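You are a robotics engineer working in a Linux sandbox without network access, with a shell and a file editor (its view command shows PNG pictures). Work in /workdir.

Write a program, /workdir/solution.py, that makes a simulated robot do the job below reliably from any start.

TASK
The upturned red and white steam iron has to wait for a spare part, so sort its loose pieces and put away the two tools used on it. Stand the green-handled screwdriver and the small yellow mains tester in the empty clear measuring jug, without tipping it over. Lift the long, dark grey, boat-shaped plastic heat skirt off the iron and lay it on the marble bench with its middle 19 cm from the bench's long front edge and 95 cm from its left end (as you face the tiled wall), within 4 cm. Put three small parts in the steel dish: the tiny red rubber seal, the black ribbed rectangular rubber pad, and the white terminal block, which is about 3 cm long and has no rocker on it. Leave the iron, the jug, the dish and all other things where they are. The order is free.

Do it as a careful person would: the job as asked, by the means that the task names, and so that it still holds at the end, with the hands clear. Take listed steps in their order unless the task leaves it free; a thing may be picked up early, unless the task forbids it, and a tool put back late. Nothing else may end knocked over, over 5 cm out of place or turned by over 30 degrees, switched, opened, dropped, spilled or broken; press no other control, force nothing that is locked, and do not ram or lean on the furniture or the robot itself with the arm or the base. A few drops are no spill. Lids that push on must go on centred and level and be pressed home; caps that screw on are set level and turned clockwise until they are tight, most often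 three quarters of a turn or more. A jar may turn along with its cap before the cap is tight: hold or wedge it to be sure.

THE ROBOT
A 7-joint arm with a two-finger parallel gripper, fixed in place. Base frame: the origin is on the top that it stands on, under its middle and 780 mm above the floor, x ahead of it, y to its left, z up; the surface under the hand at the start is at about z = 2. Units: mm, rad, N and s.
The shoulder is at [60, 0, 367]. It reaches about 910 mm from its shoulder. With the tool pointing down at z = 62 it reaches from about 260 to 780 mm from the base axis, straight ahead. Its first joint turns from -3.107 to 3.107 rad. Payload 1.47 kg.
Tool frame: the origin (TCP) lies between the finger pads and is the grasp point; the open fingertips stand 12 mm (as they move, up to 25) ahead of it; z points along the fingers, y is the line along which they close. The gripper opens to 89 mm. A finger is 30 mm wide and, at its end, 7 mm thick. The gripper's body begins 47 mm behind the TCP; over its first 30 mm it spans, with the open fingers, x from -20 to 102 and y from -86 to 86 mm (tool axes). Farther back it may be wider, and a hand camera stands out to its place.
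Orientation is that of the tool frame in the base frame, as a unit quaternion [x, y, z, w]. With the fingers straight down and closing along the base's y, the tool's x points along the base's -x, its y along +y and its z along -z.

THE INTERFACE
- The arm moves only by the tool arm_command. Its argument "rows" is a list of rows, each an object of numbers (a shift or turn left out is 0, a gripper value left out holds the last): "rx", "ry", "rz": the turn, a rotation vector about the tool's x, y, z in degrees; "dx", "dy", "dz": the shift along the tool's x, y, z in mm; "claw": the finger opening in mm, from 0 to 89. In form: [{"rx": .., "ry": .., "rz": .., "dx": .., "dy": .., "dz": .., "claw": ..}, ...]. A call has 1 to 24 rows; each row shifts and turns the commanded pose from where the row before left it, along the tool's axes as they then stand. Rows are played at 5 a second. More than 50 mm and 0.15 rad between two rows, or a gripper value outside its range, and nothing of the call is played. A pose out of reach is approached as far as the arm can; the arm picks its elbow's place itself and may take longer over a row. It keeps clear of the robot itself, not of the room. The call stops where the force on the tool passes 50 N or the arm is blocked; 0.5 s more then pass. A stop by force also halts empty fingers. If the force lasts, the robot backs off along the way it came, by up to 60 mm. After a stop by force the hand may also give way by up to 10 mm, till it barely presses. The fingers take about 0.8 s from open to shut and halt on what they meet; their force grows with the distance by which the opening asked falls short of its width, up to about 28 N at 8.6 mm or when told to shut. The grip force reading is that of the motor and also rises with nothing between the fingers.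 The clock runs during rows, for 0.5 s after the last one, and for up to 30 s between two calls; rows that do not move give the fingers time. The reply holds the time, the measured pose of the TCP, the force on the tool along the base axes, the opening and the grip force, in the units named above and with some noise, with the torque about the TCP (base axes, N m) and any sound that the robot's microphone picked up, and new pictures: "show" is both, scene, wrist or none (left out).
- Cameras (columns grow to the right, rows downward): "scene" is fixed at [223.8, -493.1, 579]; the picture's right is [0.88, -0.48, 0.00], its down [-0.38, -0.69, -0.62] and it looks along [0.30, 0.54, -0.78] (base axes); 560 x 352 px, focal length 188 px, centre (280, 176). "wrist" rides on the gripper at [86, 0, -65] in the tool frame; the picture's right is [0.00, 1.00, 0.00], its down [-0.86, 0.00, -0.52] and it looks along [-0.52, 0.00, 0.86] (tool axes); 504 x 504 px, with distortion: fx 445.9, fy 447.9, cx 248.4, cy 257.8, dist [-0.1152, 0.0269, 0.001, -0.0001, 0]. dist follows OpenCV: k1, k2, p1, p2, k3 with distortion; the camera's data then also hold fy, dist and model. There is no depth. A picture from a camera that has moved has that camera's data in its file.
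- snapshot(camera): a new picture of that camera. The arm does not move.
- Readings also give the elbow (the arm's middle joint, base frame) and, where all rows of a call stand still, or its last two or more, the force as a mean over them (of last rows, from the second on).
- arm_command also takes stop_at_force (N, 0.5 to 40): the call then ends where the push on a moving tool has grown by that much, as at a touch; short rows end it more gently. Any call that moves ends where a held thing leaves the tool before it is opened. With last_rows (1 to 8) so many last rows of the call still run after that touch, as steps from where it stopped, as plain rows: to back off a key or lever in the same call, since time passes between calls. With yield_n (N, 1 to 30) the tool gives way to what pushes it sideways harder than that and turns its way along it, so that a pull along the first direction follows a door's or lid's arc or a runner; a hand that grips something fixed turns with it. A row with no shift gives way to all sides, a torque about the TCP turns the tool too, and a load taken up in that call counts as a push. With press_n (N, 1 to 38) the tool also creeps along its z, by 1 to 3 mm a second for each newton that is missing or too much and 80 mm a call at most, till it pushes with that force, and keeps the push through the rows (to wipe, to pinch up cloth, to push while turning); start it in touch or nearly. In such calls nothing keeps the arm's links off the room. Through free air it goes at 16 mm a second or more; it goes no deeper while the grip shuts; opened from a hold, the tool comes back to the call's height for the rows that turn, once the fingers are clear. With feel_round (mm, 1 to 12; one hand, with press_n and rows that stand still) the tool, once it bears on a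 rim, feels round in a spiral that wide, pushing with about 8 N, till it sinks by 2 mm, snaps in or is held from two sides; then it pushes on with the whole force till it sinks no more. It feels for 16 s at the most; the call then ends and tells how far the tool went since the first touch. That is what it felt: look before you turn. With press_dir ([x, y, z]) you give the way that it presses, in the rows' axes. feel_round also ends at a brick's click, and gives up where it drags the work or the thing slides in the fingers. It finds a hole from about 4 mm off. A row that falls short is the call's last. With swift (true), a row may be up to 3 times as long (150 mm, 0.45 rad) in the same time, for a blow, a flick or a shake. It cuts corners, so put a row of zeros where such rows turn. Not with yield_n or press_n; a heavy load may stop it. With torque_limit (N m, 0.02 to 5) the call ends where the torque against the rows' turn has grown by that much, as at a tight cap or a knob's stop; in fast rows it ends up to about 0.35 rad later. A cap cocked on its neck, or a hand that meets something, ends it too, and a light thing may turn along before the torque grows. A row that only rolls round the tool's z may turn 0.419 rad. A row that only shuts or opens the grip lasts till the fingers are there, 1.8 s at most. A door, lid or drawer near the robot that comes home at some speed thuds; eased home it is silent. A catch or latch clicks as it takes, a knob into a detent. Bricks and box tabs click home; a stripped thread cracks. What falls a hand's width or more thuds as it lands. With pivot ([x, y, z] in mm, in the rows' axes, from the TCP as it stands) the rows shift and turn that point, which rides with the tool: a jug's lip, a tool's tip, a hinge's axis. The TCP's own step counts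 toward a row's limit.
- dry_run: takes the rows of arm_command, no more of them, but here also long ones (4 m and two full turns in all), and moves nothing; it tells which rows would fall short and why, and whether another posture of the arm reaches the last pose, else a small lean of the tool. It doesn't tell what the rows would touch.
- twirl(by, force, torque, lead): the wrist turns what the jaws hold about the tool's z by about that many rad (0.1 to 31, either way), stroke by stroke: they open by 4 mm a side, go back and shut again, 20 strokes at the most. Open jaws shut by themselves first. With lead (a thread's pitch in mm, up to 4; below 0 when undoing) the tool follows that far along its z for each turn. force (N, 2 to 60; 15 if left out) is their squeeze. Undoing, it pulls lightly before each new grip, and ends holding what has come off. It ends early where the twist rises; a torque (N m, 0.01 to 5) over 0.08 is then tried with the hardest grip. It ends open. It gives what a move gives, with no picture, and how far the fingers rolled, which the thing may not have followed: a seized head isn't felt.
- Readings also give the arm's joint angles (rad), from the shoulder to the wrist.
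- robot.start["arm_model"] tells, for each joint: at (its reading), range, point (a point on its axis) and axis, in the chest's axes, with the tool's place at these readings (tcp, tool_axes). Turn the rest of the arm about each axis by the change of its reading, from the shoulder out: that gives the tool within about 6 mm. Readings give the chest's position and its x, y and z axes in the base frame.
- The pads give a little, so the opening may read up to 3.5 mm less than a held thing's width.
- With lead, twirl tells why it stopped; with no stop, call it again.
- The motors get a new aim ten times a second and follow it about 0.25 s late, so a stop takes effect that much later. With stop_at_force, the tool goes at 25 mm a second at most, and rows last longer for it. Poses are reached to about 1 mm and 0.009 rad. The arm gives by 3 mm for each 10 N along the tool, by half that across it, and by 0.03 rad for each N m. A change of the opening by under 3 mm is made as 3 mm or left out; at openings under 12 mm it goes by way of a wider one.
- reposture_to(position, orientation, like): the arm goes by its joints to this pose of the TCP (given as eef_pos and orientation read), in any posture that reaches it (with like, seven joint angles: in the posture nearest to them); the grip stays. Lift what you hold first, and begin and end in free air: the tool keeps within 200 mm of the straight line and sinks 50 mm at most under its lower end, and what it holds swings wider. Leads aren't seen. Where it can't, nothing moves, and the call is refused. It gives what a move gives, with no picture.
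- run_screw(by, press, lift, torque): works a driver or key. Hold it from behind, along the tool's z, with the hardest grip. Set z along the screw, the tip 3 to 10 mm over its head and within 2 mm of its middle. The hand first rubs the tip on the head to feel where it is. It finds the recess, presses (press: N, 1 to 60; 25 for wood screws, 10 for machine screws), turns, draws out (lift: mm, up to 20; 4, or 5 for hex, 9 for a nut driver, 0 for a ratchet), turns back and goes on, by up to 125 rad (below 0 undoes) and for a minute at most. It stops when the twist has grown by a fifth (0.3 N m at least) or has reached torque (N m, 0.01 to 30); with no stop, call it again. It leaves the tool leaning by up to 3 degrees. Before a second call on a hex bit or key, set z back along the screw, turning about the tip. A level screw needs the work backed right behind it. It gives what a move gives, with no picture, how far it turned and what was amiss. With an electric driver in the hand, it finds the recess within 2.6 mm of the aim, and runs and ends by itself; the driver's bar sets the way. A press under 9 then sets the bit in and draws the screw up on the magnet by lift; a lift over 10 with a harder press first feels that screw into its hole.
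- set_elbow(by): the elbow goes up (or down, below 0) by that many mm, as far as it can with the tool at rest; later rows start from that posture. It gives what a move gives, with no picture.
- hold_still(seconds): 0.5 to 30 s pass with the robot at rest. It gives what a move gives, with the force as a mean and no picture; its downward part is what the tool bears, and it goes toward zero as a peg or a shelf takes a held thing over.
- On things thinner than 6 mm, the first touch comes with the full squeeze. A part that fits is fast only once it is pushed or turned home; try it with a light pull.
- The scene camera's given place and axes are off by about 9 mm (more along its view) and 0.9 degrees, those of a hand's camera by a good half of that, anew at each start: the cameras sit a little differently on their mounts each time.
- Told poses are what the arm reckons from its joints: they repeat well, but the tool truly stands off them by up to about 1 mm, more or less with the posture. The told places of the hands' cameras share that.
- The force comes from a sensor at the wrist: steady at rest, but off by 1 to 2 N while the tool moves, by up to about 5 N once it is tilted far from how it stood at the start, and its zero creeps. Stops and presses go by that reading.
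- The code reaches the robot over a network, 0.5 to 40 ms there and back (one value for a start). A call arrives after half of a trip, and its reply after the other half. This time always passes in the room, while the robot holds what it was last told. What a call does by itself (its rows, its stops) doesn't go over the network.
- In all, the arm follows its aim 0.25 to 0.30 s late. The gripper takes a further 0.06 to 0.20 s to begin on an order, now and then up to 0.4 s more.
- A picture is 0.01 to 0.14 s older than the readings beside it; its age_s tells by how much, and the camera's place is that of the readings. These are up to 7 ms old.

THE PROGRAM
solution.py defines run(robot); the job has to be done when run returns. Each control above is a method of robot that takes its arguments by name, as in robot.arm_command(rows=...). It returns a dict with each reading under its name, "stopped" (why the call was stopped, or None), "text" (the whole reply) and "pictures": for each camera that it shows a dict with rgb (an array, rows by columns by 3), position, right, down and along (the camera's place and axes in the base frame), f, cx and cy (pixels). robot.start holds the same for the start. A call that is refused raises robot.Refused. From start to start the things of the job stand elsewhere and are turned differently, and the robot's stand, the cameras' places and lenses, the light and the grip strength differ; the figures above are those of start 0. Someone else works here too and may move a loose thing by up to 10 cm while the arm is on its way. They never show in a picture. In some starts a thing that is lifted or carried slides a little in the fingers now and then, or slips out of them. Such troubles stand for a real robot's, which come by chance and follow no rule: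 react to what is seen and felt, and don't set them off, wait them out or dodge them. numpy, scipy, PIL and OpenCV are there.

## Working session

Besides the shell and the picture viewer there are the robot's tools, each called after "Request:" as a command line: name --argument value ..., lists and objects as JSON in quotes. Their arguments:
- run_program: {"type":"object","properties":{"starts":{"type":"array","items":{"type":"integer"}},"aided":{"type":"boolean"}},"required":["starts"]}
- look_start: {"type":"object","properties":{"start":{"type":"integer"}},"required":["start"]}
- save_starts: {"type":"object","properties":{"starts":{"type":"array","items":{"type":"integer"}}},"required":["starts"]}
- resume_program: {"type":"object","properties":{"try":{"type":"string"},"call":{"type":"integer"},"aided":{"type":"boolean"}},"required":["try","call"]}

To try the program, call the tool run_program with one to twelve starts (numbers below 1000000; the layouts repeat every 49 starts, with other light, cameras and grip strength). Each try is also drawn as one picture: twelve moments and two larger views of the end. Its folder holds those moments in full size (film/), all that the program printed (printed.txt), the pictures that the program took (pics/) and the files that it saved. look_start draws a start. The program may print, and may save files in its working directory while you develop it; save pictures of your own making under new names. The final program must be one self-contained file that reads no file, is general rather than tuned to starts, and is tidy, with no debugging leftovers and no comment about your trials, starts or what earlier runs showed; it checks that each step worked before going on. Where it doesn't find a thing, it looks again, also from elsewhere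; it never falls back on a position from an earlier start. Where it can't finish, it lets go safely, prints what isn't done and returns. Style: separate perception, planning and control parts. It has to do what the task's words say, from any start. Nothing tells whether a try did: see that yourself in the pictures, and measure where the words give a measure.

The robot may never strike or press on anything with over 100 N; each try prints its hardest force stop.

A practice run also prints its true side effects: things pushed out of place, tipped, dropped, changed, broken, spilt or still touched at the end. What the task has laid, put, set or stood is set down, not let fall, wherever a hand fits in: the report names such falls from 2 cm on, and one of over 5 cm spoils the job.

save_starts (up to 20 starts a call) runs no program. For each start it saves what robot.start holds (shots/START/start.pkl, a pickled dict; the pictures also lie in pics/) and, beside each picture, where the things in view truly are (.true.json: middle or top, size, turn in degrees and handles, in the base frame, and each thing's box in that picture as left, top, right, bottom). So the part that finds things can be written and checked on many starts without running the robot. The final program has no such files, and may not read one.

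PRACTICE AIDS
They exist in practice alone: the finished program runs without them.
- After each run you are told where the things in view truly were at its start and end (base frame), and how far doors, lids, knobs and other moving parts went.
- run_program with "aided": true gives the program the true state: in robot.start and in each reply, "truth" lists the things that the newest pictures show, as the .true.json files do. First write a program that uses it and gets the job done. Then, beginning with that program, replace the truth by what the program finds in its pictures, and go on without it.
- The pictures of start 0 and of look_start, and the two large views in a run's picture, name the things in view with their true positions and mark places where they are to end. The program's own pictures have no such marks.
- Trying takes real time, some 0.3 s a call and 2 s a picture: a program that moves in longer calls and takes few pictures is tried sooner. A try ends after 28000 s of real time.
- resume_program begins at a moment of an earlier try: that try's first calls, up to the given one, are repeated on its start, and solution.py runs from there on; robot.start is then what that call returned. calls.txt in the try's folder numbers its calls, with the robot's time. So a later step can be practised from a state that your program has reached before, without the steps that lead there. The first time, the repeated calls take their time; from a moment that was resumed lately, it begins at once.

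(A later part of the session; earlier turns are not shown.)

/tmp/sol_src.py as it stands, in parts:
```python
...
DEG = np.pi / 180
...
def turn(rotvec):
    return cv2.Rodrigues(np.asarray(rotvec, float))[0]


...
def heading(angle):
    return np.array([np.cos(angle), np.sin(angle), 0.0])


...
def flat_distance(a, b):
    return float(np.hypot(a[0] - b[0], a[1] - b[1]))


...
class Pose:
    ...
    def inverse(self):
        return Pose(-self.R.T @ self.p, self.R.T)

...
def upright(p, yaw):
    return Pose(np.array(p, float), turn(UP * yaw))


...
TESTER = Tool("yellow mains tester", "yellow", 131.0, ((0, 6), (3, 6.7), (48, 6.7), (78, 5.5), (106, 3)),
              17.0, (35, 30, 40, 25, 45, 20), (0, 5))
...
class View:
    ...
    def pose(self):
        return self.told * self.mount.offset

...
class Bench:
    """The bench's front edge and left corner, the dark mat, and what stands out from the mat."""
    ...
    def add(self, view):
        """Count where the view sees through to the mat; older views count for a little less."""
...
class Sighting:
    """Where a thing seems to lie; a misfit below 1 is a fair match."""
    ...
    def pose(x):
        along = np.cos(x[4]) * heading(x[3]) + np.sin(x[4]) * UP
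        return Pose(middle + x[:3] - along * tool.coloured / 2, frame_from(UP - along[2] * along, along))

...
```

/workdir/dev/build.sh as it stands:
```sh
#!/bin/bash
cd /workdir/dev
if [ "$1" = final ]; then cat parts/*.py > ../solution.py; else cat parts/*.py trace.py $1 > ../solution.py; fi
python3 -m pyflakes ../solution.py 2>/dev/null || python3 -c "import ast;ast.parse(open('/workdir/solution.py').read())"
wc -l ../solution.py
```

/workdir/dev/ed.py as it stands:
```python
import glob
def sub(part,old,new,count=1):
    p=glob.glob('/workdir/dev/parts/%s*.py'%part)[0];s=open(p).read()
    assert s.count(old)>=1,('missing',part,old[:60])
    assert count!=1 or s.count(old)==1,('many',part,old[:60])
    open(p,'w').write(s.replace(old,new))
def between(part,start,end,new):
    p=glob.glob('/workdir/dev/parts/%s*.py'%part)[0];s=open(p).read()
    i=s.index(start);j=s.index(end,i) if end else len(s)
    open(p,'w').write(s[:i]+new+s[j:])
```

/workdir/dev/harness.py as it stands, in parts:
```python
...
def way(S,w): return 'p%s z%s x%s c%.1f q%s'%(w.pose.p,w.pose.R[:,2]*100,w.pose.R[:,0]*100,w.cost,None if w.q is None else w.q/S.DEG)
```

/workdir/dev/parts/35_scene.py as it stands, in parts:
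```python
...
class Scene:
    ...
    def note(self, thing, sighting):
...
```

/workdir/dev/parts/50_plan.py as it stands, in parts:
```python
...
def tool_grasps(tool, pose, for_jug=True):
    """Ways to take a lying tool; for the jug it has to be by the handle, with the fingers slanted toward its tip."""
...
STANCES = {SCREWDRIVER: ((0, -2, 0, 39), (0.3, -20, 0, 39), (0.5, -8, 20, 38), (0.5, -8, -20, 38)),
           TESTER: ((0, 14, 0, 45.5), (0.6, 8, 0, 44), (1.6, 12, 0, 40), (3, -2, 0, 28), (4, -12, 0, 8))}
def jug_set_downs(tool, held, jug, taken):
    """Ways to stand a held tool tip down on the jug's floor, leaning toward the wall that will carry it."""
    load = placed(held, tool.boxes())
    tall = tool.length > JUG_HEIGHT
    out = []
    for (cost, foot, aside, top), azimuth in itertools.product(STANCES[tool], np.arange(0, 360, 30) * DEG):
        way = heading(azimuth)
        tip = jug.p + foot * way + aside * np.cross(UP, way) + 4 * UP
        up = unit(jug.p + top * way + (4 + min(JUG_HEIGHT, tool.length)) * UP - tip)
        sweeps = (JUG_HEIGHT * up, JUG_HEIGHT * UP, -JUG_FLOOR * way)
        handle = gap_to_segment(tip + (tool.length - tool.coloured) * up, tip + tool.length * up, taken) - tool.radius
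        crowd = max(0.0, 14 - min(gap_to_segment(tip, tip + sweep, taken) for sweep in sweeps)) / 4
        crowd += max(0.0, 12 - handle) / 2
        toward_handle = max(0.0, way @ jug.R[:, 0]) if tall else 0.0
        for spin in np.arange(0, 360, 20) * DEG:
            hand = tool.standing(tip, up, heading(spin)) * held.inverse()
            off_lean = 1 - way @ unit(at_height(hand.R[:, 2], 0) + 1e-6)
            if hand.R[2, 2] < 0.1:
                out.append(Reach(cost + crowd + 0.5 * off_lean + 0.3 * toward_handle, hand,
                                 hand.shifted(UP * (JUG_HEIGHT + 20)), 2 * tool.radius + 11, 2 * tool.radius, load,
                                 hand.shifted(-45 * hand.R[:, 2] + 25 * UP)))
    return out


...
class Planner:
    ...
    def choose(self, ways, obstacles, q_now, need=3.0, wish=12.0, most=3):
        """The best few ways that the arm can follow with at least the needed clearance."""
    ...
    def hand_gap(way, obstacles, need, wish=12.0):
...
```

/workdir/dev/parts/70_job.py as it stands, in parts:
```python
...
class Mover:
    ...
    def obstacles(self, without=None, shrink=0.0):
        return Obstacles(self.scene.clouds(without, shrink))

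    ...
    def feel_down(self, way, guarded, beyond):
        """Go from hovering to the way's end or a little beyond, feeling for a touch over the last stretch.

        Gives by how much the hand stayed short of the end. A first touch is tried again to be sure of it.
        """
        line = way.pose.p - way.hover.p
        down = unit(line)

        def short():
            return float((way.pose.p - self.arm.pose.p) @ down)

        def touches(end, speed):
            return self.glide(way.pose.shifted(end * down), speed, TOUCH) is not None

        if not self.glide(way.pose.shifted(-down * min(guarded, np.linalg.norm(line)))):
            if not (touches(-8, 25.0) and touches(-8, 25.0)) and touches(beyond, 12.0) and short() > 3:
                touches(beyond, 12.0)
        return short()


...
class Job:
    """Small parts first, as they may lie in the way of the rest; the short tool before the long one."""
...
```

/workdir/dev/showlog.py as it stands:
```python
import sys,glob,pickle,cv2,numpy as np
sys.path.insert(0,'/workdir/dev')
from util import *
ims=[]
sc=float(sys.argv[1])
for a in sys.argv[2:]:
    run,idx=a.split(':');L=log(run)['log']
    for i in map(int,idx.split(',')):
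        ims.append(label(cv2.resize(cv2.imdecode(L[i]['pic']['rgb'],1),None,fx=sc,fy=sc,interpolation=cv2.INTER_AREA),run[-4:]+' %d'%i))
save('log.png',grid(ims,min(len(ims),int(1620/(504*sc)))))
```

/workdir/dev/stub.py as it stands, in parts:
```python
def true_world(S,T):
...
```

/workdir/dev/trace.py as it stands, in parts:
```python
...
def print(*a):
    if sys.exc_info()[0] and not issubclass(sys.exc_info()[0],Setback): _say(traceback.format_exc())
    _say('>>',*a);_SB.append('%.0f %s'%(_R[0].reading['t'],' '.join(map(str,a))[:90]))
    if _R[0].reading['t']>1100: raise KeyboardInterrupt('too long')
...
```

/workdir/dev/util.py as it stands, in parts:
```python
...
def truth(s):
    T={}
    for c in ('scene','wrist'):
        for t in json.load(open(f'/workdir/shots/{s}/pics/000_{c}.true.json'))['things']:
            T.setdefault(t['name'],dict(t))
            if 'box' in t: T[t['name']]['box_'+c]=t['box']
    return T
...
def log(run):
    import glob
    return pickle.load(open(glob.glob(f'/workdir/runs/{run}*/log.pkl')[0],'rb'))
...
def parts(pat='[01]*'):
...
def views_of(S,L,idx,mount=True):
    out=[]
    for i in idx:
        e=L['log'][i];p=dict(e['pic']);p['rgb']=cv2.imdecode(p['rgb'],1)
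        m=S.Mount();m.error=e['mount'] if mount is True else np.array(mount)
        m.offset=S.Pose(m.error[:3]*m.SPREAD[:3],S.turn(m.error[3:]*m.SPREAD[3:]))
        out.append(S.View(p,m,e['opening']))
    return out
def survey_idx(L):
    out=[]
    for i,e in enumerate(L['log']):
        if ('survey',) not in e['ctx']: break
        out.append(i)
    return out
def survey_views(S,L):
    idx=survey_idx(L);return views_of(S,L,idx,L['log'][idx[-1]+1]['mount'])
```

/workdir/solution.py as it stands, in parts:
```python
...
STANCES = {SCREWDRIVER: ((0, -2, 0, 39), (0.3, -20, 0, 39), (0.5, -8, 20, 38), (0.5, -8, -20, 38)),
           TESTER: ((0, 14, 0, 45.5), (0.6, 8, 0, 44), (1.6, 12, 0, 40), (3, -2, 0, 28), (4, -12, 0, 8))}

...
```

```bash
cd /workdir; grep -H "passed its limit" runs/0*/trace.txt | cut -c1-200 | sed 's/stopped in row//; s/the force on the tool passed its limit//; s/(the readings are from//' ; ls runs/055_start1040; awk '$2>=152 && $2<=162' runs/055_start1040/calls.txt; cd dev; python3 showlog.py 1.0 055_start1040:24,25
```

```text
runs/055_start1040/trace.txt:  158   !! stop  6:  at 50 N  af (451 -74 43) f [0.1, 0.3, 2.0]
calls.txt
film
film.png
log.pkl
pics
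printed.txt
solution.py
trace.txt
110 152.0 s reposture_to
111 153.3 s reposture_to
112 153.4 s snapshot
113 154.2 s arm_command
114 156.3 s arm_command
115 158.2 s arm_command
116 159.2 s arm_command
117 160.2 s hold_still
118 161.6 s arm_command
```

View /workdir/view/log.png

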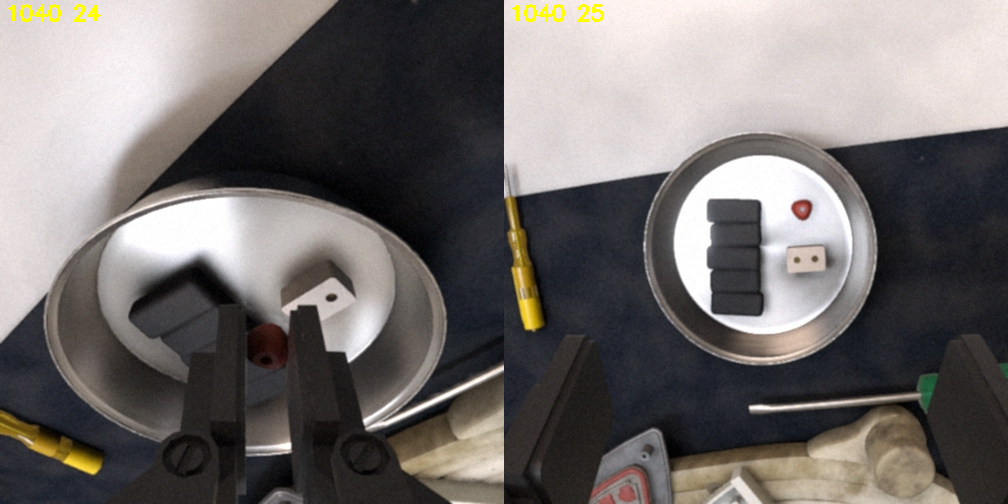

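```bash
cd /workdir/dev; export OMP_NUM_THREADS=1; python3 - <<'E'
from ed import *
sub('70','touches(beyond, 12.0)','touches(beyond, 8.0)',2)
E
cat > t_stance.py <<'E'
from harness import *
import sys
S=parts('*')
L=log('055_start1050');G=L['log']
j=S.Job(types.SimpleNamespace(start=L['start']));sc=j.scene
T={}
for e in G[:25]: T.update(e['truth'])
W=true_world(S,{**truth(0),**T});c=W['bench'];nrm=c.R[:,1];edge=S.Pose(nrm*(c.p@nrm),c.R)
sc.bench=S.Bench(edge,260,survey_views(S,L))
for v in views_of(S,L,range(len(survey_idx(L)),25)): sc.bench.add(v)
for key,th in dict(dish=S.DISH,skirt=S.SKIRT,jug=S.JUG,tester=S.TESTER,driver=S.SCREWDRIVER).items(): sc.note(th,S.Sighting(W[key],0.3,None))
j.mover.arm.reading=dict(L['start']);j.mover.arm.reading['joint angles']=G[24]['q']
place=sc.places[S.TESTER];ob=j.mover.obstacles(S.TESTER)
print('leans',S.TESTER.leans,S.TESTER.rolls,S.TESTER.grip_at)
for need in (4,0.5):
  print('need',need)
  for w in j.mover.planner.choose(S.tool_grasps(S.TESTER,place.pose),ob,G[24]['q'],need,most=12):
    held=w.pose.inverse()*place.pose
    print(way(S,w))
    for nd in (min(need,2.5),0.3):
      for sd in j.mover.planner.choose(S.jug_set_downs(S.TESTER,held,sc.places[S.JUG].pose,np.empty((0,3))),ob,w.q,nd,most=1):
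        tp=sd.pose*held;print('     ',nd,'tilt %.0f top r %.0f'%(np.degrees(np.arccos(-tp.R[2,0])),S.flat_distance(tp.p,sc.places[S.JUG].pose.p)),'gap %.1f'%j.mover.planner.hand_gap(sd,ob,-5),way(S,sd))
E
python3 t_stance.py 2>&1 | head -70
```

```text
leans (35, 30, 40, 25, 45, 20) (0, 5) 17.0
need 4
p[725. -18.  31.] z[  0. -57. -82.] x[  0. -82.  57.] c0.8 q[ 12.  65.   2.  59. -38.  70. 121.]
      0.3 tilt 14 top r 45 gap 1.0 p[897. -85. 126.] z[ 57. -33. -75.] x[-65.  37. -66.] c4.1 q[  -4.   62.    5.   44.  -34.   41. -134.]
p[725. -18.  31.] z[  0. -57. -82.] x[  0. -82.  57.] c0.8 q[ 22.  65. -17.  60. -21.  66. 114.]
      0.3 tilt 14 top r 45 gap 1.0 p[897. -85. 126.] z[ 57. -33. -75.] x[-65.  37. -66.] c4.2 q[  -4.   62.    5.   44.  -34.   41. -134.]
p[725. -19.  31.] z[  0. -50. -87.] x[  0. -87.  50.] c1.1 q[ 10.  61.   2.  63. -34.  66. 118.]
p[725. -19.  31.] z[  0. -50. -87.] x[  0. -87.  50.] c1.1 q[ 20.  62. -15.  64. -18.  62. 111.]
p[725. -17.  30.] z[  0. -64. -77.] x[  0. -77.  64.] c1.6 q[ 14.  69.   2.  54. -42.  75. 123.]
      0.3 tilt 14 top r 45 gap 0.6 p[894. -58. 127.] z[ 61.   5. -79.] x[-77. -20. -60.] c3.4 q[ -4.  59.  -3.  49.  14.  36. 155.]
p[725. -17.  30.] z[  0. -64. -77.] x[  0. -77.  64.] c1.7 q[ 24.  70. -18.  55. -22.  70. 116.]
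      0.3 tilt 14 top r 45 gap 0.6 p[894. -58. 127.] z[ 61.   5. -79.] x[-77. -20. -60.] c3.5 q[ -4.  59.  -3.  49.  14.  36. 155.]
p[725. -18.  31.] z[  0. -57. -82.] x[  0. -82.  57.] c1.8 q[ 12.  65.   2.  59. -38.  70. 121.]
      0.3 tilt 14 top r 45 gap 1.0 p[897. -85. 126.] z[ 57. -33. -75.] x[-65.  37. -66.] c4.1 q[  -4.   62.    5.   44.  -34.   41. -134.]
p[725. -18.  31.] z[  0. -57. -82.] x[  0. -82.  57.] c1.8 q[ 22.  65. -17.  60. -21.  66. 114.]
      0.3 tilt 14 top r 45 gap 1.0 p[897. -85. 126.] z[ 57. -33. -75.] x[-65.  37. -66.] c4.2 q[  -4.   62.    5.   44.  -34.   41. -134.]
p[725. -20.  31.] z[  0. -42. -91.] x[  0. -91.  42.] c1.8 q[  8.  59.   2.  66. -30.  62. 114.]
p[725. -20.  31.] z[  0. -42. -91.] x[ -0.  91. -42.] c2.0 q[  8.  59.   2.  66. -30.  62. -66.]
p[725. -19.  31.] z[  0. -50. -87.] x[  0. -87.  50.] c2.1 q[ 10.  61.   2.  63. -34.  66. 118.]
p[725. -19.  31.] z[  0. -50. -87.] x[  0. -87.  50.] c2.1 q[ 20.  62. -15.  64. -18.  62. 111.]
need 0.5
p[725. -18.  31.] z[  0. -57. -82.] x[  0. -82.  57.] c0.8 q[ 12.  65.   2.  59. -38.  70. 121.]
      0.5 tilt 14 top r 45 gap 1.0 p[897. -85. 126.] z[ 57. -33. -75.] x[-65.  37. -66.] c4.1 q[  -4.   62.    5.   44.  -34.   41. -134.]
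      0.3 tilt 14 top r 45 gap 1.0 p[897. -85. 126.] z[ 57. -33. -75.] x[-65.  37. -66.] c4.1 q[  -4.   62.    5.   44.  -34.   41. -134.]
p[725. -18.  31.] z[  0. -57. -82.] x[  0. -82.  57.] c0.8 q[ 22.  65. -17.  60. -21.  66. 114.]
      0.5 tilt 14 top r 45 gap 1.0 p[897. -85. 126.] z[ 57. -33. -75.] x[-65.  37. -66.] c4.2 q[  -4.   62.    5.   44.  -34.   41. -134.]
      0.3 tilt 14 top r 45 gap 1.0 p[897. -85. 126.] z[ 57. -33. -75.] x[-65.  37. -66.] c4.2 q[  -4.   62.    5.   44.  -34.   41. -134.]
p[725. -19.  31.] z[  0. -50. -87.] x[  0. -87.  50.] c1.1 q[ 10.  61.   2.  63. -34.  66. 118.]
p[725. -19.  31.] z[  0. -50. -87.] x[  0. -87.  50.] c1.1 q[ 20.  62. -15.  64. -18.  62. 111.]
p[725. -17.  30.] z[  0. -64. -77.] x[  0. -77.  64.] c1.6 q[ 14.  69.   2.  54. -42.  75. 123.]
      0.5 tilt 14 top r 45 gap 0.6 p[894. -58. 127.] z[ 61.   5. -79.] x[-77. -20. -60.] c3.4 q[ -4.  59.  -3.  49.  14.  36. 155.]
      0.3 tilt 14 top r 45 gap 0.6 p[894. -58. 127.] z[ 61.   5. -79.] x[-77. -20. -60.] c3.4 q[ -4.  59.  -3.  49.  14.  36. 155.]
p[725. -17.  30.] z[  0. -64. -77.] x[  0. -77.  64.] c1.7 q[ 24.  70. -18.  55. -22.  70. 116.]
      0.5 tilt 14 top r 45 gap 0.6 p[894. -58. 127.] z[ 61.   5. -79.] x[-77. -20. -60.] c3.5 q[ -4.  59.  -3.  49.  14.  36. 155.]
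      0.3 tilt 14 top r 45 gap 0.6 p[894. -58. 127.] z[ 61.   5. -79.] x[-77. -20. -60.] c3.5 q[ -4.  59.  -3.  49.  14.  36. 155.]
p[725. -18.  31.] z[  0. -57. -82.] x[  0. -82.  57.] c1.8 q[ 12.  65.   2.  59. -38.  70. 121.]
      0.5 tilt 14 top r 45 gap 1.0 p[897. -85. 126.] z[ 57. -33. -75.] x[-65.  37. -66.] c4.1 q[  -4.   62.    5.   44.  -34.   41. -134.]
      0.3 tilt 14 top r 45 gap 1.0 p[897. -85. 126.] z[ 57. -33. -75.] x[-65.  37. -66.] c4.1 q[  -4.   62.    5.   44.  -34.   41. -134.]
p[725. -18.  31.] z[  0. -57. -82.] x[  0. -82.  57.] c1.8 q[ 22.  65. -17.  60. -21.  66. 114.]
      0.5 tilt 14 top r 45 gap 1.0 p[897. -85. 126.] z[ 57. -33. -75.] x[-65.  37. -66.] c4.2 q[  -4.   62.    5.   44.  -34.   41. -134.]
      0.3 tilt 14 top r 45 gap 1.0 p[897. -85. 126.] z[ 57. -33. -75.] x[-65.  37. -66.] c4.2 q[  -4.   62.    5.   44.  -34.   41. -134.]
p[725. -20.  31.] z[  0. -42. -91.] x[  0. -91.  42.] c1.8 q[  8.  59.   2.  66. -30.  62. 114.]
p[725. -20.  31.] z[  0. -42. -91.] x[ -0.  91. -42.] c2.0 q[  8.  59.   2.  66. -30.  62. -66.]
p[725. -19.  31.] z[  0. -50. -87.] x[  0. -87.  50.] c2.1 q[ 10.  61.   2.  63. -34.  66. 118.]
p[725. -19.  31.] z[  0. -50. -87.] x[  0. -87.  50.] c2.1 q[ 20.  62. -15.  64. -18.  62. 111.]
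```

```bash
cd /workdir/dev; export OMP_NUM_THREADS=1; cat > t_stance2.py <<'E'
exec(open('t_stance.py').read().split("print('leans'")[0])
import collections
V={'now':S.STANCES[S.TESTER],
   'more':((0,14,0,45.5),(0.3,17,0,45),(0.3,11,0,45.5),(0.6,8,0,44),(0.9,14,0,43.5),(1.6,17,0,41),(3,-2,0,28),(4,-12,0,8)),
   'aside':((0,14,0,45.5),(0.3,14,8,45.5),(0.3,14,-8,45.5),(0.6,8,0,44),(0.9,14,0,43.5),(1.6,17,0,41),(3,-2,0,28),(4,-12,0,8))}
G0=[w for w in j.mover.planner.choose(S.tool_grasps(S.TESTER,place.pose),ob,G[24]['q'],4,most=12)]
gs=[G0[0],G0[4]]
for name in sys.argv[1:]:
  S.STANCES[S.TESTER]=V[name]
  for w in gs:
    rng=np.random.default_rng(0);C=collections.Counter();t0=time.time()
    for k in range(10):
        held=S.Pose(rng.normal(0,0.8,3),S.turn(rng.normal(0,0.4,3)*S.DEG))*w.pose.inverse()*place.pose
        jug=S.upright(W['jug'].p+[*rng.normal(0,1.5,2),0],rng.normal(0,2)*S.DEG);sc.note(S.JUG,S.Sighting(jug,0.3));o=j.mover.obstacles(S.TESTER)
        sd=j.mover.planner.choose(S.jug_set_downs(S.TESTER,held,jug,np.empty((0,3))),o,w.q,0.3,most=4)
        if not sd: C['none']+=1;continue
        tp=sd[0].pose*held
        C['%.0f>%.0f'%(S.flat_distance(tp([S.TESTER.length,0,0]),jug.p),S.flat_distance(tp.p,jug.p))]+=1
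    print(name,w.pose.R[:,2]*100,dict(C),'%.1fs'%((time.time()-t0)/10))
E
python3 t_stance2.py now aside & python3 t_stance2.py more; wait
```

```text
more [  0. -57. -82.] {'14>45': 5, 'none': 1, '11>44': 3, '8>43': 1} 0.5s
more [  0. -64. -77.] {'8>43': 3, '14>43': 1, '14>45': 6} 0.6s
now [  0. -57. -82.] {'14>45': 6, 'none': 3, '8>43': 1} 0.3s
now [  0. -64. -77.] {'8>43': 2, '12>39': 2, '14>45': 6} 0.4s
aside [  0. -57. -82.] {'14>45': 5, 'none': 1, '16>45': 4} 0.4s
aside [  0. -64. -77.] {'16>45': 9, '14>45': 1} 0.5s
```

```bash
cd /workdir/dev; export OMP_NUM_THREADS=1; python3 - <<'E'
from ed import *
sub('50','''    for (cost, foot, aside, top), azimuth in itertools.product(STANCES[tool], np.arange(0, 360, 30) * DEG):
        way = heading(azimuth)
''','''    for (cost, foot, aside, top), azimuth in itertools.product(STANCES[tool], range(0, 360, 30 if tall else 15)):
        way = heading(azimuth * DEG)
''')
E
sed -i "s/'aside':.*/'aside':((0,14,0,45.5),(0.5,11,0,45.5),(1.0,8,0,44),(2,16,0,42),(3,-2,0,28),(4,-12,0,8))}/" t_stance2.py; sed -i 's/range(10)/range(20)/; s#/10))#/20))#' t_stance2.py
python3 t_stance2.py now & python3 t_stance2.py aside; wait
```

```text
now [  0. -57. -82.] {'14>45': 13, 'none': 4, '8>43': 3} 0.5s
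now [  0. -64. -77.] {'14>45': 20} 0.7s
aside [  0. -57. -82.] {'14>45': 13, 'none': 2, '11>44': 4, '8>43': 1} 0.6s
aside [  0. -64. -77.] {'14>45': 20} 0.8s
```

```bash
cd /workdir/dev; python3 - <<'E'
from ed import *
sub('50','''           TESTER: ((0, 14, 0, 45.5), (0.6, 8, 0, 44), (1.6, 12, 0, 40), (3, -2, 0, 28), (4, -12, 0, 8))}''',
'''           TESTER: ((0, 14, 0, 45.5), (0.5, 11, 0, 45.5), (1, 8, 0, 44), (2, 16, 0, 42), (3, -2, 0, 28),
                    (4, -12, 0, 8))}''')
E
./build.sh final; cat parts/*.py | awk 'length>120' | wc -l; grep -n "open(\|pickle\|truth\|import " ../solution.py; cp -r parts parts_v2; cp ../solution.py final_v2.py
```

```text
2451 ../solution.py
0
9:import itertools
10:from dataclasses import dataclass, field, replace
11:from functools import cached_property
13:import cv2
14:import numpy as np
15:from scipy import ndimage, optimize, spatial
16:from scipy.spatial.transform import Rotation
```

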